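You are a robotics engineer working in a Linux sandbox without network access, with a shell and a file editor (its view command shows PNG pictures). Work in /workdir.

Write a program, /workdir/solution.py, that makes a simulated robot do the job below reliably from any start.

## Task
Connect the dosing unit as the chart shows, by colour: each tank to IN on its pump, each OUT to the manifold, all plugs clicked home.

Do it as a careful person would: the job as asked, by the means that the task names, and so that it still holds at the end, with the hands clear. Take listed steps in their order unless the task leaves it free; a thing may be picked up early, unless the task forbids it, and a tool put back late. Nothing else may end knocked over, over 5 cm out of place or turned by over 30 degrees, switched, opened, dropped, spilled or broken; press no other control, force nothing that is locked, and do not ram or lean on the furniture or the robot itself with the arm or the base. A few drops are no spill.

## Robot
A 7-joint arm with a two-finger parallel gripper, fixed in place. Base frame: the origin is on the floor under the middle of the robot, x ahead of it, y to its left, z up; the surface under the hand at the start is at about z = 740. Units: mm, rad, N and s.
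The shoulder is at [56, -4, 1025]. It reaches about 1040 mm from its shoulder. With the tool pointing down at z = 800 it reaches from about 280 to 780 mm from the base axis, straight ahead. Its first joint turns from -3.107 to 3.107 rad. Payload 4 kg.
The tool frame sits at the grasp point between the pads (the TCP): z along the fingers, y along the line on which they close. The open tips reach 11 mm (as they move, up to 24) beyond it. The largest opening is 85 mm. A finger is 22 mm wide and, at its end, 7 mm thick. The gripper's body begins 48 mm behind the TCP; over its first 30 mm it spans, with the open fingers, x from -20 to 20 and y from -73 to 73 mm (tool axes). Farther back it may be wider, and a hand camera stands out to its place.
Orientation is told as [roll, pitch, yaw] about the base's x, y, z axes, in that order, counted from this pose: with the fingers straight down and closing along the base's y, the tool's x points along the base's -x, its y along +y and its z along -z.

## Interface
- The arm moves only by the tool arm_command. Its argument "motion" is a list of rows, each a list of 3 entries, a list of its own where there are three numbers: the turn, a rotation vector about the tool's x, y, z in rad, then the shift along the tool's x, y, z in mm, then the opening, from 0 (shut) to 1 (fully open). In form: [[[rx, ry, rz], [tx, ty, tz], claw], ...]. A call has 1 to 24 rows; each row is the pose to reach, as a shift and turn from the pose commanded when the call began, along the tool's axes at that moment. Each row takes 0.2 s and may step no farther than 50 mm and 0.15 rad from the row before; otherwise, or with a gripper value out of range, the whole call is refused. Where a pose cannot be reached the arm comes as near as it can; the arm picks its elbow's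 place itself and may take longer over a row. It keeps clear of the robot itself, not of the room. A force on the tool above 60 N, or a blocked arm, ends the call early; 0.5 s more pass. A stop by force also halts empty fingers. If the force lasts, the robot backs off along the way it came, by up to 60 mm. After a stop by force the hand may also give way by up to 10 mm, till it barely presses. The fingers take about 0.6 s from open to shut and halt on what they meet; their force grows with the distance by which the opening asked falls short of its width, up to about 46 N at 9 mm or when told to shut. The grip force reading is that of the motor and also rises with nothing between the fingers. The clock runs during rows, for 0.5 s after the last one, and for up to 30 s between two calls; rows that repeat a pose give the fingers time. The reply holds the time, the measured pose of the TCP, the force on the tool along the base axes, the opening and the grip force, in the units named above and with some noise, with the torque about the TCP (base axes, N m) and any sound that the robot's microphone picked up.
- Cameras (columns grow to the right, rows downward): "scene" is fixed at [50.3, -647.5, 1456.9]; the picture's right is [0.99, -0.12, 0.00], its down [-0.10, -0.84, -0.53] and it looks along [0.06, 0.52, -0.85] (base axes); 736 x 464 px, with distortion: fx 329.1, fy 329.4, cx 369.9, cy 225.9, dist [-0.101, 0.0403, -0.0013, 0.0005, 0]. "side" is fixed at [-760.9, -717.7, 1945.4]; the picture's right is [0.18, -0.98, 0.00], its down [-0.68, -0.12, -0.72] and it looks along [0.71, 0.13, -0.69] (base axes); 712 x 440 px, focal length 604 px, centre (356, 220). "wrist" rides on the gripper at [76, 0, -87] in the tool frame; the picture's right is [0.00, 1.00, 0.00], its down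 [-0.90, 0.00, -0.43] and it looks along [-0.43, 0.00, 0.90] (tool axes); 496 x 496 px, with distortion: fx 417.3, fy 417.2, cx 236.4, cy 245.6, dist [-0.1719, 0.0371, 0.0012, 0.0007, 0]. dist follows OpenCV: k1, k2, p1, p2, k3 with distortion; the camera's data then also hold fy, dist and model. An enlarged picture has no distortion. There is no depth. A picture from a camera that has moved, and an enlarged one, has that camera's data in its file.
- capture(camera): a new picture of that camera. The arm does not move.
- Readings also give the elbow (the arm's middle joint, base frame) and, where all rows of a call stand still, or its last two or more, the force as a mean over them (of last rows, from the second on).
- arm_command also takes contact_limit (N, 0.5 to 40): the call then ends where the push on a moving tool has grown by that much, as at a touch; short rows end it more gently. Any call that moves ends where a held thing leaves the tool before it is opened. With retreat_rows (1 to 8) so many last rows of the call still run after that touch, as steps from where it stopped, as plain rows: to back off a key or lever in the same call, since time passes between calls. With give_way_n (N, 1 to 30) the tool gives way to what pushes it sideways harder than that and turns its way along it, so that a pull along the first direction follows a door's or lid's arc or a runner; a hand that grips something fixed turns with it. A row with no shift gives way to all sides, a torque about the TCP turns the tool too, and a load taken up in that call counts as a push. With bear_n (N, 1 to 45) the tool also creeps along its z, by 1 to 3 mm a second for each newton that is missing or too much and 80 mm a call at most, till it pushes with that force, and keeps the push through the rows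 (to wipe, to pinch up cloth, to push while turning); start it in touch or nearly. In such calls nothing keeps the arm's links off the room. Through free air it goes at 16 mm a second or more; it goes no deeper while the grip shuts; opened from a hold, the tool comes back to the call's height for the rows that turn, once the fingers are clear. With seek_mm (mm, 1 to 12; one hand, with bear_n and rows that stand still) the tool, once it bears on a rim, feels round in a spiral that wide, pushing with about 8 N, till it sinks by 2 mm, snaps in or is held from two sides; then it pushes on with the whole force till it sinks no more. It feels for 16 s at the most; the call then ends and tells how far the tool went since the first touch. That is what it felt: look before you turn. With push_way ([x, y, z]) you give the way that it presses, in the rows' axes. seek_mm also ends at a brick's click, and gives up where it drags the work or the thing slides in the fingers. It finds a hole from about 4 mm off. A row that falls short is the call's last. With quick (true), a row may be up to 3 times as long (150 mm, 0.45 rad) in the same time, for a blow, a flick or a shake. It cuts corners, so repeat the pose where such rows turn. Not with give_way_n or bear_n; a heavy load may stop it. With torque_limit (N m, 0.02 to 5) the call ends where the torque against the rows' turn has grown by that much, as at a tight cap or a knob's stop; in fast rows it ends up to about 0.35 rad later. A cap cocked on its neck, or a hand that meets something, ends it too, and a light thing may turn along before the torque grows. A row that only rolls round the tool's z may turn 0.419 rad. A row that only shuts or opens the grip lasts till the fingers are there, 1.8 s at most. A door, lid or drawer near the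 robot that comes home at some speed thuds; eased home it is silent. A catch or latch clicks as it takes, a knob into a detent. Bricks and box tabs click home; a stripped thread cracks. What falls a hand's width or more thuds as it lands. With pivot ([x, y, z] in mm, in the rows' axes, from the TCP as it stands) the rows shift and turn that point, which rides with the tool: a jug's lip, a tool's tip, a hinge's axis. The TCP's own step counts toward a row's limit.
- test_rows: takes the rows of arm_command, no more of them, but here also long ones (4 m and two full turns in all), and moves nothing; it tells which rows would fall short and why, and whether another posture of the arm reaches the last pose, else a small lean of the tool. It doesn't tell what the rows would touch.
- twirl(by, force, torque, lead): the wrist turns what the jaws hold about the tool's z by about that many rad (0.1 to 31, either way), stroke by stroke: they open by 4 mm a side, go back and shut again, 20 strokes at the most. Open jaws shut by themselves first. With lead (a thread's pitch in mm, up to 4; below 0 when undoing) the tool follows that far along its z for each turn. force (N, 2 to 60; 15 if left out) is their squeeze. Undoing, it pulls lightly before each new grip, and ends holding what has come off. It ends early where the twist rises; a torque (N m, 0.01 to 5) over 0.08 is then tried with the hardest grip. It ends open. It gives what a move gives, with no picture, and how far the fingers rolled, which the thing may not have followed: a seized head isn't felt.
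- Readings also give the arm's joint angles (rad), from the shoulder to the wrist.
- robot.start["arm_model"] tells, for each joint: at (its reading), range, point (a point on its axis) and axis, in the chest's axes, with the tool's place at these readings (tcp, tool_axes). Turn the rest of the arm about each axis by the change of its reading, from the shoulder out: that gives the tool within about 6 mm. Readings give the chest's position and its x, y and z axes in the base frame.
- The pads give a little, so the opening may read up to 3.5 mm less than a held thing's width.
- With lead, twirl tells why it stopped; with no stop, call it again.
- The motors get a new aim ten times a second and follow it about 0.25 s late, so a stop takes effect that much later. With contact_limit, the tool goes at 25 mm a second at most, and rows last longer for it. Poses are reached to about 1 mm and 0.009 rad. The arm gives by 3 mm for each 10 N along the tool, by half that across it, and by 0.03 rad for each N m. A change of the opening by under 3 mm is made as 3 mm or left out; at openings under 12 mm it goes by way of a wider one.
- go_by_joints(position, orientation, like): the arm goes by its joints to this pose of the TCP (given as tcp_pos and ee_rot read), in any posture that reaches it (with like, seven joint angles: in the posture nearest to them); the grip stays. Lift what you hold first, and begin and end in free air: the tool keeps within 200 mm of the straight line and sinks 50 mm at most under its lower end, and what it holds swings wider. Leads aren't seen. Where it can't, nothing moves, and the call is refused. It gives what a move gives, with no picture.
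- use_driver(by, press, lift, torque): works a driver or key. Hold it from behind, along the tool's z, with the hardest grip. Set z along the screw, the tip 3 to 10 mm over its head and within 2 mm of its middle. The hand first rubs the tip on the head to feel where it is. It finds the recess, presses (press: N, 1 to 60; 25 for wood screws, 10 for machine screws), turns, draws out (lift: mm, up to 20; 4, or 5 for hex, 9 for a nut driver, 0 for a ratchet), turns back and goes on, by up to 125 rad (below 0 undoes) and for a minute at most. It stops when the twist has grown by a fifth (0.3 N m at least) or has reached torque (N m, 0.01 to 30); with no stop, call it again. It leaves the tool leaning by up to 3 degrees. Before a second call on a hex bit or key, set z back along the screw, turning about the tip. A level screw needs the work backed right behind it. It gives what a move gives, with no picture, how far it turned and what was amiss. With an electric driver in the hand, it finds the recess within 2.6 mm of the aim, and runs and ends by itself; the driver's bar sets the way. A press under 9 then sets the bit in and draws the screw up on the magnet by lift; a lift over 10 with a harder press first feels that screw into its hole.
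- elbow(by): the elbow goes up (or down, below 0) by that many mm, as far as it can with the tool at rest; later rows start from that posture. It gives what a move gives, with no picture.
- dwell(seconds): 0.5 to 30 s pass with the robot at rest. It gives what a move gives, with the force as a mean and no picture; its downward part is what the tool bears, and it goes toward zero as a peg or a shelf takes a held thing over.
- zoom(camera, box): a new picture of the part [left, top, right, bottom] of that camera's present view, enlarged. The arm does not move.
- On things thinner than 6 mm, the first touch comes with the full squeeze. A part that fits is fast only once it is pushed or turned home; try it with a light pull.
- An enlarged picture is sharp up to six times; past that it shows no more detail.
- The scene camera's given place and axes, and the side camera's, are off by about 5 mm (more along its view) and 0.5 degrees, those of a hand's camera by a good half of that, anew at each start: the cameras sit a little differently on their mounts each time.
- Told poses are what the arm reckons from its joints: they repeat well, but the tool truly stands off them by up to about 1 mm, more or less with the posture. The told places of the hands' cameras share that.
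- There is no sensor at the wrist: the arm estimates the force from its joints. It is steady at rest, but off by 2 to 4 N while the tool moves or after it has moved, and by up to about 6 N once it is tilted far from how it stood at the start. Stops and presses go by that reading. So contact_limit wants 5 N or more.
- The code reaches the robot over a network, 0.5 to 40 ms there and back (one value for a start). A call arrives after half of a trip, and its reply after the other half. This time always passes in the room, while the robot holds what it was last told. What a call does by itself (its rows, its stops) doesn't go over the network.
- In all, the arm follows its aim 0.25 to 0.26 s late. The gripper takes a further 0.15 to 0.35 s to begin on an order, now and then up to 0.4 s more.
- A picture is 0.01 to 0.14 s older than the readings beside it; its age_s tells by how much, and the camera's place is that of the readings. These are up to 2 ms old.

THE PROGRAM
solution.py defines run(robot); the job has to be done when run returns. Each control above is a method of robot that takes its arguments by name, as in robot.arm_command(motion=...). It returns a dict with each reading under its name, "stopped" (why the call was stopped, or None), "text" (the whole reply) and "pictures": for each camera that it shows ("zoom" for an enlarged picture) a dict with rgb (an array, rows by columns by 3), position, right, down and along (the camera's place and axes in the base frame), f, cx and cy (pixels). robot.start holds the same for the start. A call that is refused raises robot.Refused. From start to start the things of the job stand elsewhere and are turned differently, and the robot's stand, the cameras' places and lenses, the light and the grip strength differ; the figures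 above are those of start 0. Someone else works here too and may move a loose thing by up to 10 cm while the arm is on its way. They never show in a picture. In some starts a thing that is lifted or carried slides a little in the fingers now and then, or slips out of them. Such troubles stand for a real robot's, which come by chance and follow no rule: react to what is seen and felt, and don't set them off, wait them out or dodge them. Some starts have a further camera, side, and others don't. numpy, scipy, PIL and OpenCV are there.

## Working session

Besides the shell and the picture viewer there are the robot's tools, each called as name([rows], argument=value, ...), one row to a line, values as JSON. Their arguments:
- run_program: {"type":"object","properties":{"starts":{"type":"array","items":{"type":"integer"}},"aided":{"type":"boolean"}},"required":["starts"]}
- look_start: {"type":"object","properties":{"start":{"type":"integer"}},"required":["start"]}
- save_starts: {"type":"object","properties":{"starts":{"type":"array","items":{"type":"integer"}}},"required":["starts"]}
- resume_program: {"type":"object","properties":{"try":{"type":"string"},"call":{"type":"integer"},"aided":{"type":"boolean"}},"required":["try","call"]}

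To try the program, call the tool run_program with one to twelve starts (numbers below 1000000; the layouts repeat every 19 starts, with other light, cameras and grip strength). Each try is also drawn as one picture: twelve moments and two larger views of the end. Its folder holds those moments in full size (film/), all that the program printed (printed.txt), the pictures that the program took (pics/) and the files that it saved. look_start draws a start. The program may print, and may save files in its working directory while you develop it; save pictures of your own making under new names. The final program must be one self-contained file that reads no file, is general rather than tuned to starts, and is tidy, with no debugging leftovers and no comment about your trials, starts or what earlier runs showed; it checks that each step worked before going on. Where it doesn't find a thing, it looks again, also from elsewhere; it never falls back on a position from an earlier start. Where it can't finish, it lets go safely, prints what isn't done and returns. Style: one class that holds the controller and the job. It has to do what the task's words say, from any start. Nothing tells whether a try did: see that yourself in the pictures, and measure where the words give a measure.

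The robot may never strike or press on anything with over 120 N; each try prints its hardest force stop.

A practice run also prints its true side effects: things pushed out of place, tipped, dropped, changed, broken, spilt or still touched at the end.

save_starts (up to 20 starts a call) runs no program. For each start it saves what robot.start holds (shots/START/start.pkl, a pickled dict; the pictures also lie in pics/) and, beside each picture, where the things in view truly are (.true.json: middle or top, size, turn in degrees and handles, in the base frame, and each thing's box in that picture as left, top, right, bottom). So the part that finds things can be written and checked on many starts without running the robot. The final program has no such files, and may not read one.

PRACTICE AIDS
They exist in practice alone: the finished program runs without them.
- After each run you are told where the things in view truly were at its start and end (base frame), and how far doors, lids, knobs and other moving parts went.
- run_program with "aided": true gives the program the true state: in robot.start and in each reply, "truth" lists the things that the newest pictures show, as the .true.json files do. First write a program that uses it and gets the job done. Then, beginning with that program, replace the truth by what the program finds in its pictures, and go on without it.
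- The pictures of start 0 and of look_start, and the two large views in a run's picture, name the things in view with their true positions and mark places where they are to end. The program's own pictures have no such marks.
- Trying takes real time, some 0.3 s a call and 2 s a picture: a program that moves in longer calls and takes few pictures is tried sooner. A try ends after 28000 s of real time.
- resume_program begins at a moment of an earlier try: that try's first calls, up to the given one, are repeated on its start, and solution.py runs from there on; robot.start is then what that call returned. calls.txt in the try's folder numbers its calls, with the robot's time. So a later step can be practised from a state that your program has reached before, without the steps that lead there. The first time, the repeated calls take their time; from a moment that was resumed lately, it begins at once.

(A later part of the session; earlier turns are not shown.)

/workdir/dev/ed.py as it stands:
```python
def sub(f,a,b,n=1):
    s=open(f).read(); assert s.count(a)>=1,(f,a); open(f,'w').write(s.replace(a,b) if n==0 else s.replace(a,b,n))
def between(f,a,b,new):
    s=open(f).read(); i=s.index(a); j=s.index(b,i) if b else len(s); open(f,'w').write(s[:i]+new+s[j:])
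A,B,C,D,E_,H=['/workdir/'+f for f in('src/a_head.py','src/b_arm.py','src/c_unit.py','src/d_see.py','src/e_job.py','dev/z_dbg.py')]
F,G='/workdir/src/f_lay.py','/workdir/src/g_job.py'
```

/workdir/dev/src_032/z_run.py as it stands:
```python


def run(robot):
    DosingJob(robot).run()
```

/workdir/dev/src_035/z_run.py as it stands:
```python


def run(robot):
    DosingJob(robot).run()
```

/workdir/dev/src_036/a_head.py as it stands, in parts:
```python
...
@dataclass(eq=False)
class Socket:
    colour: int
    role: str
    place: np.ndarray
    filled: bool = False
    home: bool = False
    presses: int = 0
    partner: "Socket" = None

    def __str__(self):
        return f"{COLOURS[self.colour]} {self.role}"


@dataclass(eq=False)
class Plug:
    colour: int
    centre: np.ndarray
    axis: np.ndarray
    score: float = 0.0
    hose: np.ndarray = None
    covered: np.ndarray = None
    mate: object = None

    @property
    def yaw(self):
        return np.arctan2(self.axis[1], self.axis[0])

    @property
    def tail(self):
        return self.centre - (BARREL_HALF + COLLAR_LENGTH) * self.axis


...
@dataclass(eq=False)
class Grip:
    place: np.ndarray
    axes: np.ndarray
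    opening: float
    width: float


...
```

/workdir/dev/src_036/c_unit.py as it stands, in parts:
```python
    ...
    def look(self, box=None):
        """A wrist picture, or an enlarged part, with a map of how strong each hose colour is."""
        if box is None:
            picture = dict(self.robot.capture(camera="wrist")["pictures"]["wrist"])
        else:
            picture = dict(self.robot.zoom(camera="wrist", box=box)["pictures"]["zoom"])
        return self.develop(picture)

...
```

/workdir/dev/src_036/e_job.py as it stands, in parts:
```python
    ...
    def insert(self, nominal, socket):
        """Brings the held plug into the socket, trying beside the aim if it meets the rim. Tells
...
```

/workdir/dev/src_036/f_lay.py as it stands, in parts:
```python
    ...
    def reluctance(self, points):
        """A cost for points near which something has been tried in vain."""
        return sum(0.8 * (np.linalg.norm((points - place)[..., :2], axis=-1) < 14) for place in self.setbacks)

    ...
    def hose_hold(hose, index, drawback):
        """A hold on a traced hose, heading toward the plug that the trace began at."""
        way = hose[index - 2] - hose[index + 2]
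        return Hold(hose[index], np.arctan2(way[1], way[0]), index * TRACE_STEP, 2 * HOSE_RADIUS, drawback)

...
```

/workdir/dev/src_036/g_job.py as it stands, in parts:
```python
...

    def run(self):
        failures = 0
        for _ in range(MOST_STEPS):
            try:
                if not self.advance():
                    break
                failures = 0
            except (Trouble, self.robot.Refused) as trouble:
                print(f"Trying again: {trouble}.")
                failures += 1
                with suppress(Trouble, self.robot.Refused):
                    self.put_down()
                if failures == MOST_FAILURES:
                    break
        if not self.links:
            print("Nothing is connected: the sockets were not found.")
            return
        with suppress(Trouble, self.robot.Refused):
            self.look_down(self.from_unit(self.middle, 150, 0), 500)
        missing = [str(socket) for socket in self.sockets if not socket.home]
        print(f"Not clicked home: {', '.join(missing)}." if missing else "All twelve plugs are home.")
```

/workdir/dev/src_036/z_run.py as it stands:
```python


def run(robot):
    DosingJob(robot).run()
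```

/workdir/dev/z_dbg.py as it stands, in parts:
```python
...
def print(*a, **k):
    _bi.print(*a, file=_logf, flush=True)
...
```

View /workdir/dev/v.png

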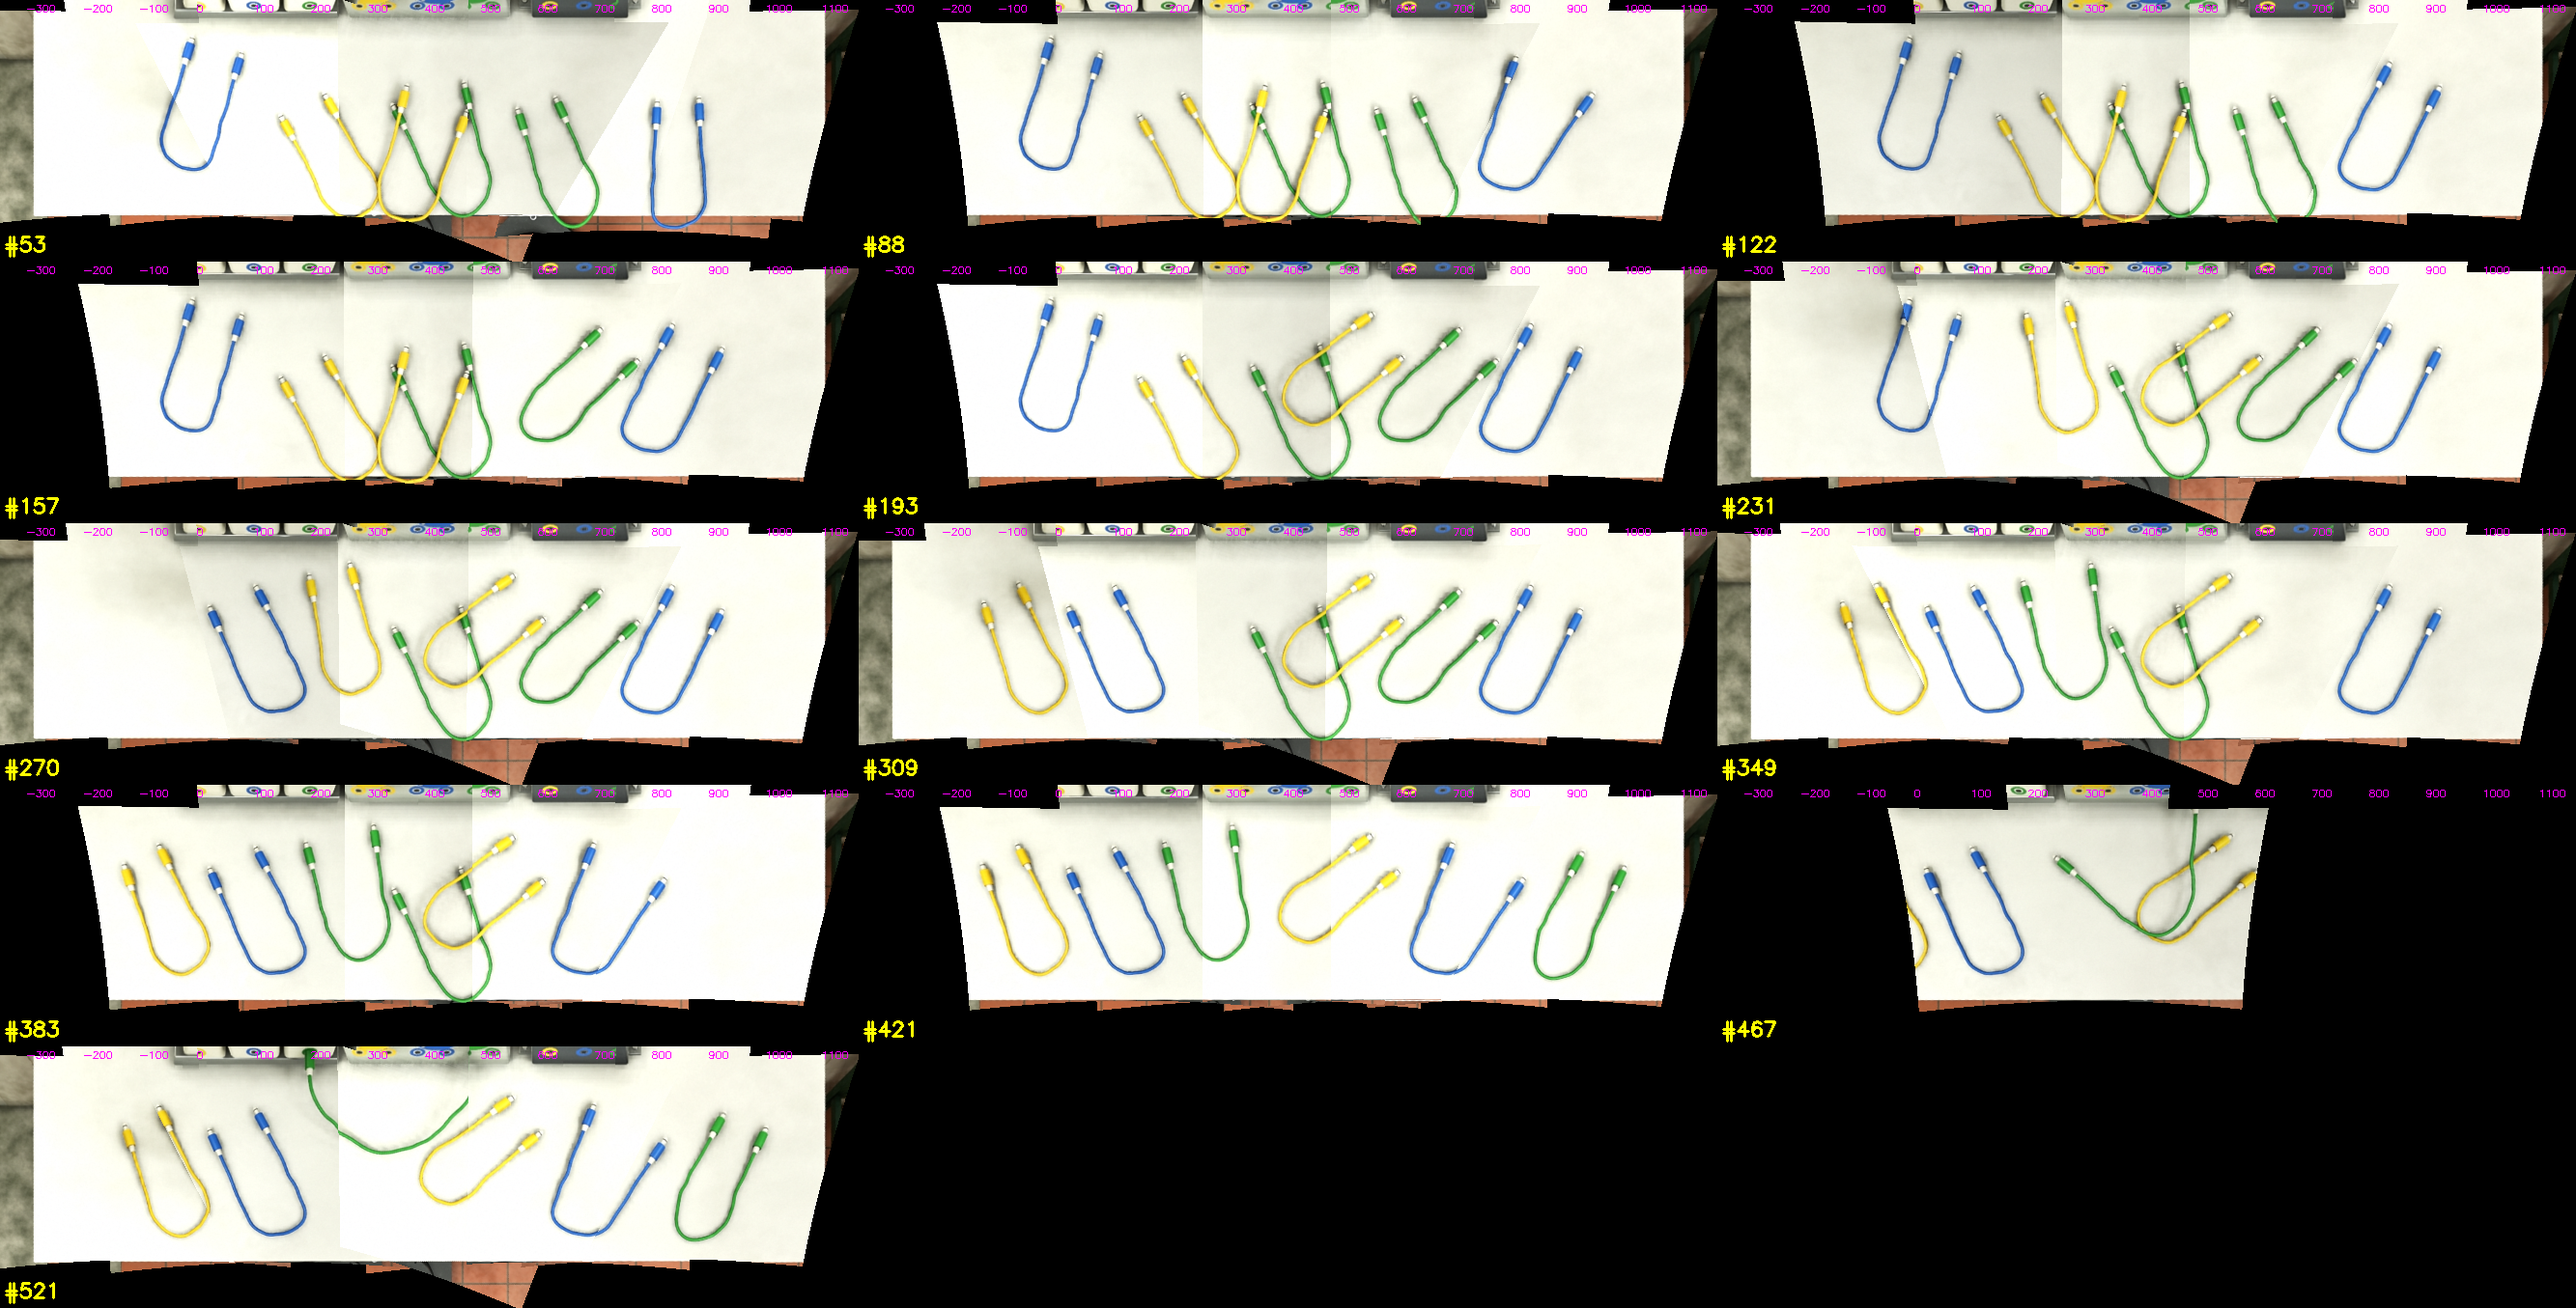

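```bash
cd /workdir; cat > dev/lint.py <<'EOF'
import ast,re,glob
src=''.join(open(f).read() for f in sorted(glob.glob('/workdir/src/*.py'))); t=ast.parse(src)
loads={n.id for n in ast.walk(t) if isinstance(n,ast.Name) and isinstance(n.ctx,ast.Load)}|{n.attr for n in ast.walk(t) if isinstance(n,ast.Attribute) and isinstance(n.ctx,ast.Load)}
for n in t.body:
    if isinstance(n,ast.Assign):
        for x in ast.walk(n.targets[0]):
            if isinstance(x,ast.Name) and x.id not in loads: print('unused const',x.id)
    if isinstance(n,(ast.Import,ast.ImportFrom)):
        for a in n.names:
            if (a.asname or a.name) not in loads: print('unused import',a.name)
for n in ast.walk(t):
    if isinstance(n,ast.Attribute) and isinstance(n.ctx,ast.Store) and n.attr not in loads: print('unused attr',n.attr)
    if isinstance(n,ast.FunctionDef):
        if n.name not in loads and not n.name.startswith('__') and n.name!='run': print('unused def',n.name)
        used={x.id for x in ast.walk(n) if isinstance(x,ast.Name) and isinstance(x.ctx,ast.Load)}
        for a in n.args.args:
            if a.arg not in used: print('unused arg',n.name,a.arg)
        for x in ast.walk(n):
            if isinstance(x,ast.Name) and isinstance(x.ctx,ast.Store) and x.id not in used and x.id!='_': print('unused var',n.name,x.id)
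for f in sorted(glob.glob('/workdir/src/*.py')):
    for i,l in enumerate(open(f),1):
        if len(l)>121: print('long',f[-10:],i,len(l)-1,l.strip()[:150])
print(len(src.split('\n')),'lines')
EOF
python3 dev/lint.py; cat dev/build.sh; grep -n "#" src/*.py | grep -v -- "-----" | cut -c1-170
```

```text
long c/f_lay.py 198 121 holds = [self.hose_hold(hose, i, offsets[i] / 25 + max(0, offsets[i] - 40) / 8) for i in range(3, len(hose) - 3)]
long c/g_job.py 64 122 effort = 1 + (moved[i] < 0) * (sum(burdens[i][j] for j in lying) + 2 * self.reluctance(hose.hose.mean(0)))
1967 lines
cd /workdir; cat src/[a-y]_*.py src/z_run.py > solution.py; [ "$1" = dbg ] && cat dev/z_dbg.py >> solution.py; python3 -m py_compile solution.py; wc -l solution.py
src/a_head.py:23:# The range of joints 2 to 4 within which the arm is drawn in and high.
src/a_head.py:25:# How the arm yields: its joints (rad per N mm), the tool along its axes (mm per N) and about them.
src/a_head.py:35:# How far the bench reaches out from the unit's face, and beyond its last sockets.
src/a_head.py:40:# A plug is a coloured barrel with a nipple ahead of it and a white collar behind it.
src/a_head.py:45:# A hose rests in a U of this width, up to so much wider once laid; held by its middle, it hangs this far.
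src/a_head.py:49:# A plug is taken with the hand leaning, so that the hand later stays clear of the unit. The
src/a_head.py:50:# fingers' lowest corner then lies behind and under the barrel's middle.
src/a_head.py:56:# A plug that stands out by less than the first is home; by more than the second, it is not in the bore.
src/a_head.py:60:# Hoses wait in slanting lanes on the bench: where the first begins, their width and their slant.
src/a_head.py:64:# The map of the bench, in unit coordinates: its corner, its size in cells, and a cell's width.
```

```bash
cd /workdir; python3 - <<'EOF'
import sys; sys.path.insert(0,'/workdir/dev')
from ed import *
sub(F,"""        holds = [self.hose_hold(hose, i, offsets[i] / 25 + max(0, offsets[i] - 40) / 8) for i in range(3, len(hose) - 3)]
""","""        drawbacks = offsets / 25 + np.maximum(0, offsets - 40) / 8
        holds = [self.hose_hold(hose, i, drawbacks[i]) for i in range(3, len(hose) - 3)]
""")
sub(G,"""                effort = 1 + (moved[i] < 0) * (sum(burdens[i][j] for j in lying) + 2 * self.reluctance(hose.hose.mean(0)))
""","""                hindrance = sum(burdens[i][j] for j in lying) + 2 * self.reluctance(hose.hose.mean(0))
                effort = 1 + (moved[i] < 0) * hindrance
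""")
sub(G,"            except (Trouble, self.robot.Refused) as trouble:\n","            except (Trouble, self.robot.Refused, ValueError, IndexError) as trouble:\n")
sub(G,"""    def run(self):
        failures = 0
""","""    def run(self):
        \"\"\"Takes step after step. After one that fails it lets go safely and goes on from a fresh look.\"\"\"
        failures = 0
""")
sub(A,'''class Socket:
''','''class Socket:
    """A socket of the unit, and the one that its hose is to lead to."""
''')
sub(A,'''class Plug:
''','''class Plug:
    """A plug's pose and how well it was seen; the line of its hose, the points of that which other hoses
    cover, and the plug or socket at its far end."""
''')
sub(A,'''class Grip:
''','''class Grip:
    """The hand's pose for a hold, its opening before, and the width of what it then holds."""
''')
EOF
python3 dev/lint.py; sh dev/build.sh dbg
```

```text
1974 lines
2055 solution.py
```

run_program(starts=[113,119,121,123,124,125,126,129,131,134,137,146])

```text
start 113: the program ran to its end; ended at 1366 s after 767 calls; force stops 0; side effects: none; picture: runs/037_start113/film.png
truly, at the start (base frame, mm): blue hose middle [80.0, 572.0, 744.0]; blue hose plug middle [84.0, 702.0, 748.0], turned -22.0 degrees; blue hose plug middle [167.0, 669.0, 748.0], turned -22.0 degrees; yellow hose middle [200.0, 458.0, 744.0]; yellow hose plug middle [274.0, 565.0, 748.0], turned -55.0 degrees; yellow hose plug middle [325.0, 491.0, 748.0], turned -55.0 degrees; green hose middle [280.0, 312.0, 744.0]; green hose plug middle [325.0, 431.0, 748.0], turned -41.0 degrees; green hose plug middle [386.0, 385.0, 748.0], turned -36.0 degrees; yellow hose middle [301.0, 308.0, 746.0]; yellow hose plug middle [384.0, 418.0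, 748.0], turned -55.0 degrees; yellow hose plug middle [427.0, 319.0, 748.0], turned -61.0 degrees; green hose middle [445.0, 263.0, 744.0]; green hose plug middle [523.0, 367.0, 748.0], turned -55.0 degrees; green hose plug middle [572.0, 292.0, 748.0], turned -57.0 degrees; blue hose middle [487.0, 134.0, 744.0]
truly, at the end (base frame, mm): blue hose middle [236.0, 539.0, 769.0]; blue hose plug middle [207.0, 709.0, 785.0], turned -44.0 degrees; blue hose plug middle [406.0, 510.0, 785.0], turned -46.0 degrees; yellow hose middle [169.0, 604.0, 770.0]; yellow hose plug middle [144.0, 773.0, 785.0], turned -45.0 degrees; yellow hose plug middle [339.0, 577.0, 785.0], turned -47.0 degrees; green hose middle [303.0, 475.0, 763.0]; green hose plug middle [271.0, 645.0, 785.0], turned -43.0 degrees; green hose plug middle [472.0, 444.0, 785.0], turned -46.0 degrees; yellow hose middle [401.0, 374.0, 765.0]; yellow hose plug middle [373.0, 543.0, 785.0], turned -43.0 degrees; yellow hose plug middle [571.0, 345.0, 785.0], turned -46.0 degrees; green hose middle [497.0, 259.0, 766.0]; green hose plug middle [506.0, 410.0, 785.0], turned -45.0 degrees; green hose plug middle [649.0, 267.0, 785.0], turned -46.0 degrees; blue hose middle [448.0, 315.0, 765.0]
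END t1366 cpu 96 filled 12 home 12

start 119: the program ran to its end; ended at 1794 s after 917 calls; force stops 0; side effects: none; picture: runs/037_start119/film.png
truly, at the start (base frame, mm): blue hose middle [9.0, 618.0, 744.0]; blue hose plug middle [97.0, 714.0, 748.0], turned -63.0 degrees; blue hose plug middle [138.0, 634.0, 748.0], turned -63.0 degrees; yellow hose middle [127.0, 491.0, 744.0]; yellow hose plug middle [188.0, 606.0, 748.0], turned -49.0 degrees; yellow hose plug middle [248.0, 538.0, 748.0], turned -49.0 degrees; green hose middle [237.0, 420.0, 746.0]; green hose plug middle [315.0, 528.0, 748.0], turned -54.0 degrees; green hose plug middle [362.0, 449.0, 748.0], turned -56.0 degrees; yellow hose middle [292.0, 386.0, 744.0]; yellow hose plug middle [349.0, 508.0, 748.0], turned -43.0 degrees; yellow hose plug middle [405.0, 440.0, 748.0], turned -42.0 degrees; green hose middle [406.0, 274.0, 744.0]; green hose plug middle [498.0, 366.0, 748.0], turned -65.0 degrees; green hose plug middle [536.0, 284.0, 748.0], turned -65.0 degrees; blue hose middle [538.0, 100.0, 744.0]
truly, at the end (base frame, mm): blue hose middle [447.0, 317.0, 766.0]; blue hose plug middle [440.0, 477.0, 785.0], turned -44.0 degrees; blue hose plug middle [610.0, 306.0, 785.0], turned -46.0 degrees; yellow hose middle [170.0, 603.0, 771.0]; yellow hose plug middle [143.0, 772.0, 785.0], turned -44.0 degrees; yellow hose plug middle [340.0, 577.0, 785.0], turned -45.0 degrees; green hose middle [303.0, 475.0, 763.0]; green hose plug middle [271.0, 645.0, 785.0], turned -43.0 degrees; green hose plug middle [472.0, 444.0, 785.0], turned -46.0 degrees; yellow hose middle [402.0, 374.0, 766.0]; yellow hose plug middle [373.0, 543.0, 785.0], turned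 -44.0 degrees; yellow hose plug middle [571.0, 345.0, 785.0], turned -46.0 degrees; green hose middle [497.0, 259.0, 766.0]; green hose plug middle [506.0, 410.0, 785.0], turned -45.0 degrees; green hose plug middle [649.0, 267.0, 785.0], turned -45.0 degrees; blue hose middle [236.0, 539.0, 769.0]
END t1794 cpu 143 filled 12 home 12

start 121: the program ran to its end; ended at 1317 s after 749 calls; force stops 0; side effects: none; picture: runs/037_start121/film.png
truly, at the start (base frame, mm): blue hose middle [59.0, 498.0, 746.0]; blue hose plug middle [74.0, 627.0, 748.0], turned -25.0 degrees; blue hose plug middle [130.0, 597.0, 749.0], turned -16.0 degrees; yellow hose middle [65.0, 532.0, 748.0]; yellow hose plug middle [142.0, 640.0, 749.0], turned -54.0 degrees; yellow hose plug middle [190.0, 559.0, 748.0], turned -57.0 degrees; green hose middle [241.0, 329.0, 744.0]; green hose plug middle [288.0, 450.0, 748.0], turned -41.0 degrees; green hose plug middle [356.0, 390.0, 748.0], turned -40.0 degrees; yellow hose middle [323.0, 315.0, 746.0]; yellow hose plug middle [348.0, 441.0, 748.0], turned -31.0 degrees; yellow hose plug middle [424.0, 398.0, 748.0], turned -31.0 degrees; green hose middle [375.0, 174.0, 744.0]; green hose plug middle [391.0, 303.0, 748.0], turned -27.0 degrees; green hose plug middle [471.0, 262.0, 748.0], turned -27.0 degrees; blue hose middle [557.0, 112.0, 744.0]
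truly, at the end (base frame, mm): blue hose middle [201.0, 574.0, 769.0]; blue hose plug middle [172.0, 744.0, 785.0], turned -44.0 degrees; blue hose plug middle [371.0, 546.0, 785.0], turned -46.0 degrees; yellow hose middle [134.0, 639.0, 770.0]; yellow hose plug middle [108.0, 808.0, 785.0], turned -45.0 degrees; yellow hose plug middle [303.0, 612.0, 785.0], turned -47.0 degrees; green hose middle [462.0, 295.0, 766.0]; green hose plug middle [471.0, 446.0, 785.0], turned -45.0 degrees; green hose plug middle [614.0, 303.0, 785.0], turned -45.0 degrees; yellow hose middle [366.0, 410.0, 765.0]; yellow hose plug middle [338.0, 578.0, 785.0], turned -44.0 degrees; yellow hose plug middle [536.0, 381.0, 785.0], turned -46.0 degrees; green hose middle [267.0, 511.0, 763.0]; green hose plug middle [236.0, 681.0, 785.0], turned -44.0 degrees; green hose plug middle [437.0, 479.0, 785.0], turned -46.0 degrees; blue hose middle [412.0, 352.0, 765.0]
END t1317 cpu 100 filled 12 home 12

start 123: the program ran to its end; ended at 1755 s after 905 calls; force stops 0; side effects: none; picture: runs/037_start123/film.png
truly, at the start (base frame, mm): blue hose middle [254.0, 406.0, 744.0]; blue hose plug middle [382.0, 385.0, 748.0], turned -120.0 degrees; blue hose plug middle [338.0, 307.0, 748.0], turned -120.0 degrees; yellow hose middle [381.0, 201.0, 744.0]; yellow hose plug middle [470.0, 296.0, 748.0], turned -63.0 degrees; yellow hose plug middle [511.0, 216.0, 748.0], turned -63.0 degrees; green hose middle [302.0, 60.0, 746.0]; green hose plug middle [422.0, 114.0, 748.0], turned -84.0 degrees; green hose plug middle [426.0, 24.0, 748.0], turned -86.0 degrees; yellow hose middle [359.0, -11.0, 744.0]; yellow hose plug middle [436.0, 100.0, 748.0],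 turned -57.0 degrees; yellow hose plug middle [499.0, -19.0, 748.0], turned -74.0 degrees; green hose middle [372.0, -141.0, 744.0]; green hose plug middle [501.0, -152.0, 748.0], turned -115.0 degrees; green hose plug middle [463.0, -234.0, 748.0], turned -115.0 degrees; blue hose middle [305.0, -389.0, 744.0]
truly, at the end (base frame, mm): blue hose middle [440.0, -144.0, 766.0]; blue hose plug middle [548.0, -24.0, 785.0], turned -89.0 degrees; blue hose plug middle [548.0, -265.0, 785.0], turned -90.0 degrees; yellow hose middle [447.0, 257.0, 769.0]; yellow hose plug middle [548.0, 395.0, 785.0], turned -90.0 degrees; yellow hose plug middle [547.0, 118.0, 785.0], turned -92.0 degrees; green hose middle [451.0, 72.0, 763.0]; green hose plug middle [548.0, 215.0, 785.0], turned -89.0 degrees; green hose plug middle [548.0, -70.0, 785.0], turned -91.0 degrees; yellow hose middle [449.0, -69.0, 766.0]; yellow hose plug middle [548.0, 70.0, 785.0], turned -89.0 degrees; yellow hose plug middle [548.0, -210.0, 785.0], turned -91.0 degrees; green hose middle [435.0, -219.0, 765.0]; green hose plug middle [548.0, -118.0, 785.0], turned -89.0 degrees; green hose plug middle [548.0, -320.0, 785.0], turned -90.0 degrees; blue hose middle [448.0, 164.0, 769.0]
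END t1755 cpu 137 filled 12 home 12

start 124: the program ran to its end; ended at 1601 s after 862 calls; force stops 0; side effects: none; picture: runs/037_start124/film.png
truly, at the start (base frame, mm): blue hose middle [-32.0, 561.0, 744.0]; blue hose plug middle [23.0, 678.0, 748.0], turned -45.0 degrees; blue hose plug middle [86.0, 615.0, 748.0], turned -45.0 degrees; yellow hose middle [57.0, 471.0, 744.0]; yellow hose plug middle [152.0, 559.0, 748.0], turned -67.0 degrees; yellow hose plug middle [187.0, 476.0, 748.0], turned -67.0 degrees; green hose middle [262.0, 284.0, 744.0]; green hose plug middle [303.0, 409.0, 748.0], turned -37.0 degrees; green hose plug middle [371.0, 352.0, 748.0], turned -38.0 degrees; yellow hose middle [301.0, 348.0, 750.0]; yellow hose plug middle [308.0, 478.0, 748.0], turned -23.0 degrees; yellow hose plug middle [393.0, 441.0, 748.0], turned -25.0 degrees; green hose middle [383.0, 255.0, 744.0]; green hose plug middle [449.0, 371.0, 748.0], turned -48.0 degrees; green hose plug middle [502.0, 298.0, 748.0], turned -47.0 degrees; blue hose middle [484.0, 163.0, 744.0]
truly, at the end (base frame, mm): blue hose middle [236.0, 539.0, 769.0]; blue hose plug middle [207.0, 709.0, 785.0], turned -44.0 degrees; blue hose plug middle [405.0, 510.0, 785.0], turned -47.0 degrees; yellow hose middle [170.0, 604.0, 769.0]; yellow hose plug middle [144.0, 773.0, 785.0], turned -45.0 degrees; yellow hose plug middle [340.0, 577.0, 785.0], turned -46.0 degrees; green hose middle [302.0, 475.0, 763.0]; green hose plug middle [271.0, 645.0, 785.0], turned -43.0 degrees; green hose plug middle [471.0, 443.0, 785.0], turned -47.0 degrees; yellow hose middle [401.0, 374.0, 765.0]; yellow hose plug middle [373.0, 543.0, 785.0], turned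 -43.0 degrees; yellow hose plug middle [570.0, 345.0, 785.0], turned -47.0 degrees; green hose middle [497.0, 259.0, 765.0]; green hose plug middle [506.0, 410.0, 785.0], turned -44.0 degrees; green hose plug middle [649.0, 267.0, 785.0], turned -45.0 degrees; blue hose middle [448.0, 317.0, 765.0]
END t1601 cpu 130 filled 12 home 12

start 125: the program ran to its end; ended at 1777 s after 893 calls; force stops 0; side effects: none; picture: runs/037_start125/film.png
truly, at the start (base frame, mm): blue hose middle [344.0, 495.0, 744.0]; blue hose plug middle [473.0, 513.0, 748.0], turned -102.0 degrees; blue hose plug middle [453.0, 425.0, 748.0], turned -102.0 degrees; yellow hose middle [322.0, 259.0, 744.0]; yellow hose plug middle [409.0, 355.0, 748.0], turned -63.0 degrees; yellow hose plug middle [451.0, 275.0, 748.0], turned -63.0 degrees; green hose middle [334.0, 149.0, 744.0]; green hose plug middle [453.0, 207.0, 748.0], turned -83.0 degrees; green hose plug middle [458.0, 124.0, 748.0], turned -79.0 degrees; yellow hose middle [282.0, -22.0, 744.0]; yellow hose plug middle [399.0, -21.0, 748.0], turned -115.0 degrees; yellow hose plug middle [397.0, -90.0, 748.0], turned -104.0 degrees; green hose middle [411.0, -94.0, 748.0]; green hose plug middle [481.0, 14.0, 749.0], turned -55.0 degrees; green hose plug middle [535.0, -52.0, 748.0], turned -51.0 degrees; blue hose middle [329.0, -249.0, 744.0]
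truly, at the end (base frame, mm): blue hose middle [441.0, -43.0, 766.0]; blue hose plug middle [548.0, 77.0, 785.0], turned -89.0 degrees; blue hose plug middle [548.0, -165.0, 785.0], turned -90.0 degrees; yellow hose middle [447.0, 356.0, 770.0]; yellow hose plug middle [548.0, 495.0, 785.0], turned -90.0 degrees; yellow hose plug middle [548.0, 218.0, 785.0], turned -91.0 degrees; green hose middle [450.0, 172.0, 763.0]; green hose plug middle [548.0, 315.0, 785.0], turned -89.0 degrees; green hose plug middle [548.0, 30.0, 785.0], turned -91.0 degrees; yellow hose middle [449.0, 31.0, 766.0]; yellow hose plug middle [548.0, 170.0, 785.0], turned -89.0 degrees; yellow hose plug middle [548.0, -110.0, 785.0], turned -91.0 degrees; green hose middle [435.0, -118.0, 765.0]; green hose plug middle [548.0, -17.0, 785.0], turned -90.0 degrees; green hose plug middle [548.0, -220.0, 785.0], turned -90.0 degrees; blue hose middle [448.0, 265.0, 769.0]
END t1777 cpu 117 filled 12 home 12

start 126: the program ran to its end; ended at 1379 s after 761 calls; force stops 0; side effects: none; picture: runs/037_start126/film.png
truly, at the start (base frame, mm): blue hose middle [420.0, 229.0, 744.0]; blue hose plug middle [522.0, 311.0, 748.0], turned -71.0 degrees; blue hose plug middle [550.0, 226.0, 748.0], turned -71.0 degrees; yellow hose middle [340.0, 158.0, 746.0]; yellow hose plug middle [470.0, 155.0, 749.0], turned -111.0 degrees; yellow hose plug middle [439.0, 74.0, 748.0], turned -112.0 degrees; green hose middle [419.0, 8.0, 748.0]; green hose plug middle [523.0, 91.0, 748.0], turned -75.0 degrees; green hose plug middle [545.0, 5.0, 748.0], turned -75.0 degrees; yellow hose middle [345.0, -166.0, 746.0]; yellow hose plug middle [475.0, -130.0, 748.0], turned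 -94.0 degrees; yellow hose plug middle [456.0, -236.0, 754.0], turned -102.0 degrees; green hose middle [402.0, -245.0, 744.0]; green hose plug middle [526.0, -288.0, 748.0], turned -129.0 degrees; green hose plug middle [468.0, -357.0, 748.0], turned -129.0 degrees; blue hose middle [455.0, -468.0, 744.0]
truly, at the end (base frame, mm): blue hose middle [498.0, 64.0, 771.0]; blue hose plug middle [598.0, 205.0, 785.0], turned -90.0 degrees; blue hose plug middle [598.0, -76.0, 785.0], turned -91.0 degrees; yellow hose middle [498.0, -168.0, 766.0]; yellow hose plug middle [598.0, -30.0, 785.0], turned -89.0 degrees; yellow hose plug middle [598.0, -309.0, 785.0], turned -92.0 degrees; green hose middle [501.0, -30.0, 766.0]; green hose plug middle [598.0, 115.0, 785.0], turned -89.0 degrees; green hose plug middle [598.0, -170.0, 785.0], turned -92.0 degrees; yellow hose middle [496.0, 155.0, 775.0]; yellow hose plug middle [598.0, 295.0, 785.0], turned -89.0 degrees; yellow hose plug middle [598.0, 18.0, 785.0], turned -90.0 degrees; green hose middle [484.0, -319.0, 765.0]; green hose plug middle [597.0, -218.0, 785.0], turned -89.0 degrees; green hose plug middle [598.0, -420.0, 785.0], turned -90.0 degrees; blue hose middle [491.0, -243.0, 766.0]
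END t1379 cpu 80 filled 12 home 12

start 129: the program ran to its end; ended at 1651 s after 832 calls; force stops 0; side effects: none; picture: runs/037_start129/film.png
truly, at the start (base frame, mm): blue hose middle [409.0, 308.0, 744.0]; blue hose plug middle [508.0, 393.0, 748.0], turned -70.0 degrees; blue hose plug middle [539.0, 308.0, 748.0], turned -69.0 degrees; yellow hose middle [395.0, 164.0, 748.0]; yellow hose plug middle [506.0, 201.0, 748.0], turned 122.0 degrees; yellow hose plug middle [508.0, 161.0, 750.0], turned 74.0 degrees; green hose middle [375.0, 113.0, 744.0]; green hose plug middle [504.0, 138.0, 748.0], turned -98.0 degrees; green hose plug middle [488.0, 50.0, 748.0], turned -99.0 degrees; yellow hose middle [379.0, -108.0, 745.0]; yellow hose plug middle [479.0, -40.0, 748.0], turned -67.0 degrees; yellow hose plug middle [514.0, -123.0, 748.0], turned -67.0 degrees; green hose middle [294.0, -102.0, 744.0]; green hose plug middle [423.0, -87.0, 748.0], turned -104.0 degrees; green hose plug middle [402.0, -175.0, 748.0], turned -104.0 degrees; blue hose middle [421.0, -271.0, 744.0]
truly, at the end (base frame, mm): blue hose middle [497.0, 164.0, 772.0]; blue hose plug middle [598.0, 305.0, 785.0], turned -89.0 degrees; blue hose plug middle [598.0, 24.0, 785.0], turned -92.0 degrees; yellow hose middle [498.0, -69.0, 767.0]; yellow hose plug middle [597.0, -209.0, 785.0], turned 88.0 degrees; yellow hose plug middle [597.0, 70.0, 785.0], turned 92.0 degrees; green hose middle [500.0, 72.0, 763.0]; green hose plug middle [597.0, 215.0, 785.0], turned -88.0 degrees; green hose plug middle [598.0, -70.0, 785.0], turned -91.0 degrees; yellow hose middle [497.0, 262.0, 772.0]; yellow hose plug middle [597.0, 395.0, 785.0],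 turned -90.0 degrees; yellow hose plug middle [598.0, 118.0, 785.0], turned -91.0 degrees; green hose middle [485.0, -218.0, 767.0]; green hose plug middle [598.0, -117.0, 785.0], turned -90.0 degrees; green hose plug middle [598.0, -320.0, 785.0], turned -90.0 degrees; blue hose middle [490.0, -143.0, 767.0]
END t1651 cpu 116 filled 12 home 12

start 131: the program ran to its end; ended at 2266 s after 1062 calls; force stops 0; side effects: none; picture: runs/037_start131/film.png
truly, at the start (base frame, mm): blue hose middle [267.0, 284.0, 744.0]; blue hose plug middle [388.0, 331.0, 748.0], turned -89.0 degrees; blue hose plug middle [389.0, 241.0, 748.0], turned -89.0 degrees; yellow hose middle [374.0, 180.0, 744.0]; yellow hose plug middle [504.0, 192.0, 748.0], turned -107.0 degrees; yellow hose plug middle [479.0, 106.0, 748.0], turned -107.0 degrees; green hose middle [374.0, -5.0, 744.0]; green hose plug middle [476.0, 50.0, 748.0], turned -68.0 degrees; green hose plug middle [509.0, -34.0, 748.0], turned -68.0 degrees; yellow hose middle [296.0, -78.0, 744.0]; yellow hose plug middle [426.0, -74.0, 748.0], turned -108.0 degrees; yellow hose plug middle [397.0, -159.0, 748.0], turned -108.0 degrees; green hose middle [359.0, -237.0, 744.0]; green hose plug middle [483.0, -199.0, 748.0], turned -93.0 degrees; green hose plug middle [478.0, -289.0, 748.0], turned -93.0 degrees; blue hose middle [384.0, -415.0, 744.0]
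truly, at the end (base frame, mm): blue hose middle [441.0, -193.0, 766.0]; blue hose plug middle [548.0, -73.0, 785.0], turned -90.0 degrees; blue hose plug middle [548.0, -315.0, 785.0], turned -90.0 degrees; yellow hose middle [447.0, 205.0, 770.0]; yellow hose plug middle [548.0, 345.0, 785.0], turned -90.0 degrees; yellow hose plug middle [548.0, 68.0, 785.0], turned -91.0 degrees; green hose middle [453.0, 30.0, 763.0]; green hose plug middle [548.0, 165.0, 785.0], turned -89.0 degrees; green hose plug middle [548.0, -120.0, 785.0], turned -91.0 degrees; yellow hose middle [449.0, -119.0, 766.0]; yellow hose plug middle [548.0, 20.0, 785.0], turned -89.0 degrees; yellow hose plug middle [548.0, -260.0, 785.0], turned -90.0 degrees; green hose middle [435.0, -268.0, 765.0]; green hose plug middle [547.0, -168.0, 785.0], turned -89.0 degrees; green hose plug middle [548.0, -370.0, 785.0], turned -90.0 degrees; blue hose middle [447.0, 115.0, 769.0]
END t2266 cpu 188 filled 12 home 12

start 134: the program ran to its end; ended at 1788 s after 912 calls; force stops 0; side effects: none; picture: runs/037_start134/film.png
truly, at the start (base frame, mm): blue hose middle [252.0, 224.0, 744.0]; blue hose plug middle [361.0, 294.0, 748.0], turned -78.0 degrees; blue hose plug middle [380.0, 207.0, 748.0], turned -77.0 degrees; yellow hose middle [340.0, 40.0, 744.0]; yellow hose plug middle [463.0, 70.0, 748.0], turned -97.0 degrees; yellow hose plug middle [458.0, -19.0, 748.0], turned -98.0 degrees; green hose middle [319.0, -72.0, 744.0]; green hose plug middle [457.0, -83.0, 748.0], turned -114.0 degrees; green hose plug middle [382.0, -195.0, 748.0], turned -133.0 degrees; yellow hose middle [360.0, -162.0, 747.0]; yellow hose plug middle [489.0, -128.0,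 748.0], turned -95.0 degrees; yellow hose plug middle [473.0, -225.0, 749.0], turned -97.0 degrees; green hose middle [343.0, -251.0, 745.0]; green hose plug middle [463.0, -280.0, 748.0], turned -124.0 degrees; green hose plug middle [438.0, -340.0, 748.0], turned -115.0 degrees; blue hose middle [366.0, -521.0, 744.0]
truly, at the end (base frame, mm): blue hose middle [447.0, 62.0, 768.0]; blue hose plug middle [547.0, 204.0, 785.0], turned -88.0 degrees; blue hose plug middle [548.0, -76.0, 785.0], turned -91.0 degrees; yellow hose middle [447.0, 157.0, 769.0]; yellow hose plug middle [548.0, 295.0, 785.0], turned -90.0 degrees; yellow hose plug middle [548.0, 18.0, 785.0], turned -91.0 degrees; green hose middle [451.0, -27.0, 763.0]; green hose plug middle [548.0, 115.0, 785.0], turned -89.0 degrees; green hose plug middle [548.0, -170.0, 785.0], turned -91.0 degrees; yellow hose middle [449.0, -169.0, 766.0]; yellow hose plug middle [548.0, -30.0, 785.0], turned -89.0 degrees; yellow hose plug middle [548.0, -310.0, 785.0], turned -91.0 degrees; green hose middle [435.0, -318.0, 765.0]; green hose plug middle [548.0, -217.0, 785.0], turned -90.0 degrees; green hose plug middle [548.0, -420.0, 785.0], turned -90.0 degrees; blue hose middle [441.0, -243.0, 766.0]
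END t1788 cpu 140 filled 12 home 12

start 137: the program ran to its end; ended at 1787 s after 877 calls; force stops 0; side effects: none; picture: runs/037_start137/film.png
truly, at the start (base frame, mm): blue hose middle [93.0, 304.0, 739.0]; blue hose plug middle [141.0, 426.0, 748.0], turned -40.0 degrees; blue hose plug middle [197.0, 372.0, 749.0], turned -36.0 degrees; yellow hose middle [184.0, 380.0, 744.0]; yellow hose plug middle [253.0, 490.0, 748.0], turned -52.0 degrees; yellow hose plug middle [309.0, 419.0, 748.0], turned -53.0 degrees; green hose middle [283.0, 317.0, 744.0]; green hose plug middle [377.0, 393.0, 748.0], turned -73.0 degrees; green hose plug middle [412.0, 337.0, 748.0], turned -64.0 degrees; yellow hose middle [424.0, 146.0, 744.0]; yellow hose plug middle [444.0, 274.0, 748.0], turned -29.0 degrees; yellow hose plug middle [523.0, 230.0, 748.0], turned -29.0 degrees; green hose middle [543.0, 48.0, 744.0]; green hose plug middle [553.0, 178.0, 748.0], turned -24.0 degrees; green hose plug middle [635.0, 140.0, 748.0], turned -24.0 degrees; blue hose middle [634.0, -36.0, 744.0]
truly, at the end (base frame, mm): blue hose middle [343.0, 433.0, 769.0]; blue hose plug middle [313.0, 603.0, 785.0], turned -44.0 degrees; blue hose plug middle [512.0, 404.0, 785.0], turned -46.0 degrees; yellow hose middle [276.0, 498.0, 770.0]; yellow hose plug middle [250.0, 667.0, 785.0], turned -45.0 degrees; yellow hose plug middle [446.0, 471.0, 785.0], turned -46.0 degrees; green hose middle [409.0, 370.0, 763.0]; green hose plug middle [377.0, 539.0, 785.0], turned -44.0 degrees; green hose plug middle [578.0, 338.0, 785.0], turned -46.0 degrees; yellow hose middle [506.0, 268.0, 765.0]; yellow hose plug middle [479.0, 437.0, 785.0], turned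 -44.0 degrees; yellow hose plug middle [676.0, 239.0, 785.0], turned -47.0 degrees; green hose middle [603.0, 153.0, 765.0]; green hose plug middle [612.0, 304.0, 785.0], turned -44.0 degrees; green hose plug middle [755.0, 161.0, 785.0], turned -45.0 degrees; blue hose middle [554.0, 211.0, 766.0]
END t1786 cpu 165 filled 12 home 12

start 146: the program ran to its end; ended at 2136 s after 1004 calls; force stops 0; side effects: none; picture: runs/037_start146/film.png
truly, at the start (base frame, mm): blue hose middle [421.0, 365.0, 744.0]; blue hose plug middle [551.0, 372.0, 748.0], turned -107.0 degrees; blue hose plug middle [525.0, 286.0, 748.0], turned -107.0 degrees; yellow hose middle [329.0, 104.0, 744.0]; yellow hose plug middle [416.0, 201.0, 748.0], turned -61.0 degrees; yellow hose plug middle [455.0, 125.0, 748.0], turned -60.0 degrees; green hose middle [340.0, -97.0, 744.0]; green hose plug middle [436.0, 4.0, 748.0], turned -62.0 degrees; green hose plug middle [473.0, -115.0, 748.0], turned -75.0 degrees; yellow hose middle [328.0, -18.0, 750.0]; yellow hose plug middle [465.0, -4.0, 759.0], turned -104.0 degrees; yellow hose plug middle [423.0, -108.0, 748.0], turned -110.0 degrees; green hose middle [323.0, -288.0, 744.0]; green hose plug middle [427.0, -212.0, 748.0], turned -73.0 degrees; green hose plug middle [448.0, -280.0, 748.0], turned -65.0 degrees; blue hose middle [318.0, -488.0, 745.0]
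truly, at the end (base frame, mm): blue hose middle [498.0, 114.0, 769.0]; blue hose plug middle [598.0, 255.0, 785.0], turned -89.0 degrees; blue hose plug middle [598.0, -26.0, 785.0], turned -91.0 degrees; yellow hose middle [497.0, 207.0, 770.0]; yellow hose plug middle [598.0, 345.0, 785.0], turned -90.0 degrees; yellow hose plug middle [598.0, 68.0, 785.0], turned -91.0 degrees; green hose middle [485.0, -268.0, 767.0]; green hose plug middle [598.0, -167.0, 785.0], turned -90.0 degrees; green hose plug middle [598.0, -370.0, 785.0], turned -90.0 degrees; yellow hose middle [498.0, -120.0, 766.0]; yellow hose plug middle [597.0, 20.0, 785.0], turned -88.0 degrees; yellow hose plug middle [598.0, -259.0, 785.0], turned -91.0 degrees; green hose middle [501.0, 23.0, 763.0]; green hose plug middle [598.0, 165.0, 785.0], turned -89.0 degrees; green hose plug middle [598.0, -120.0, 785.0], turned -91.0 degrees; blue hose middle [490.0, -195.0, 768.0]
END t2136 cpu 178 filled 12 home 12
```

```bash
cd /workdir && ls runs | tail -15 && grep -E "Trying|heard=|reseat" runs/037_*/log.txt | cut -c1-200 | head -40; sh dev/build.sh && wc -l solution.py && grep -c "DEV HARNESS" solution.py; python3 dev/lint.py
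```

```text
036_start122
036_start127
036_start128
037_start113
037_start119
037_start121
037_start123
037_start124
037_start125
037_start126
037_start129
037_start131
037_start134
037_start137
037_start146
runs/037_start113/log.txt:Trying again: a plug is no longer where it was seen.
runs/037_start129/log.txt:Trying again: a plug is no longer where it was seen.
runs/037_start134/log.txt:Trying again: the fingers shut to 0.0 mm instead of 6 mm.
runs/037_start137/log.txt:   #207 arm_command heard=thud stopped=None F=[0.7, 1.2, -1.5]
1973 solution.py
1973 solution.py
0
1974 lines
```

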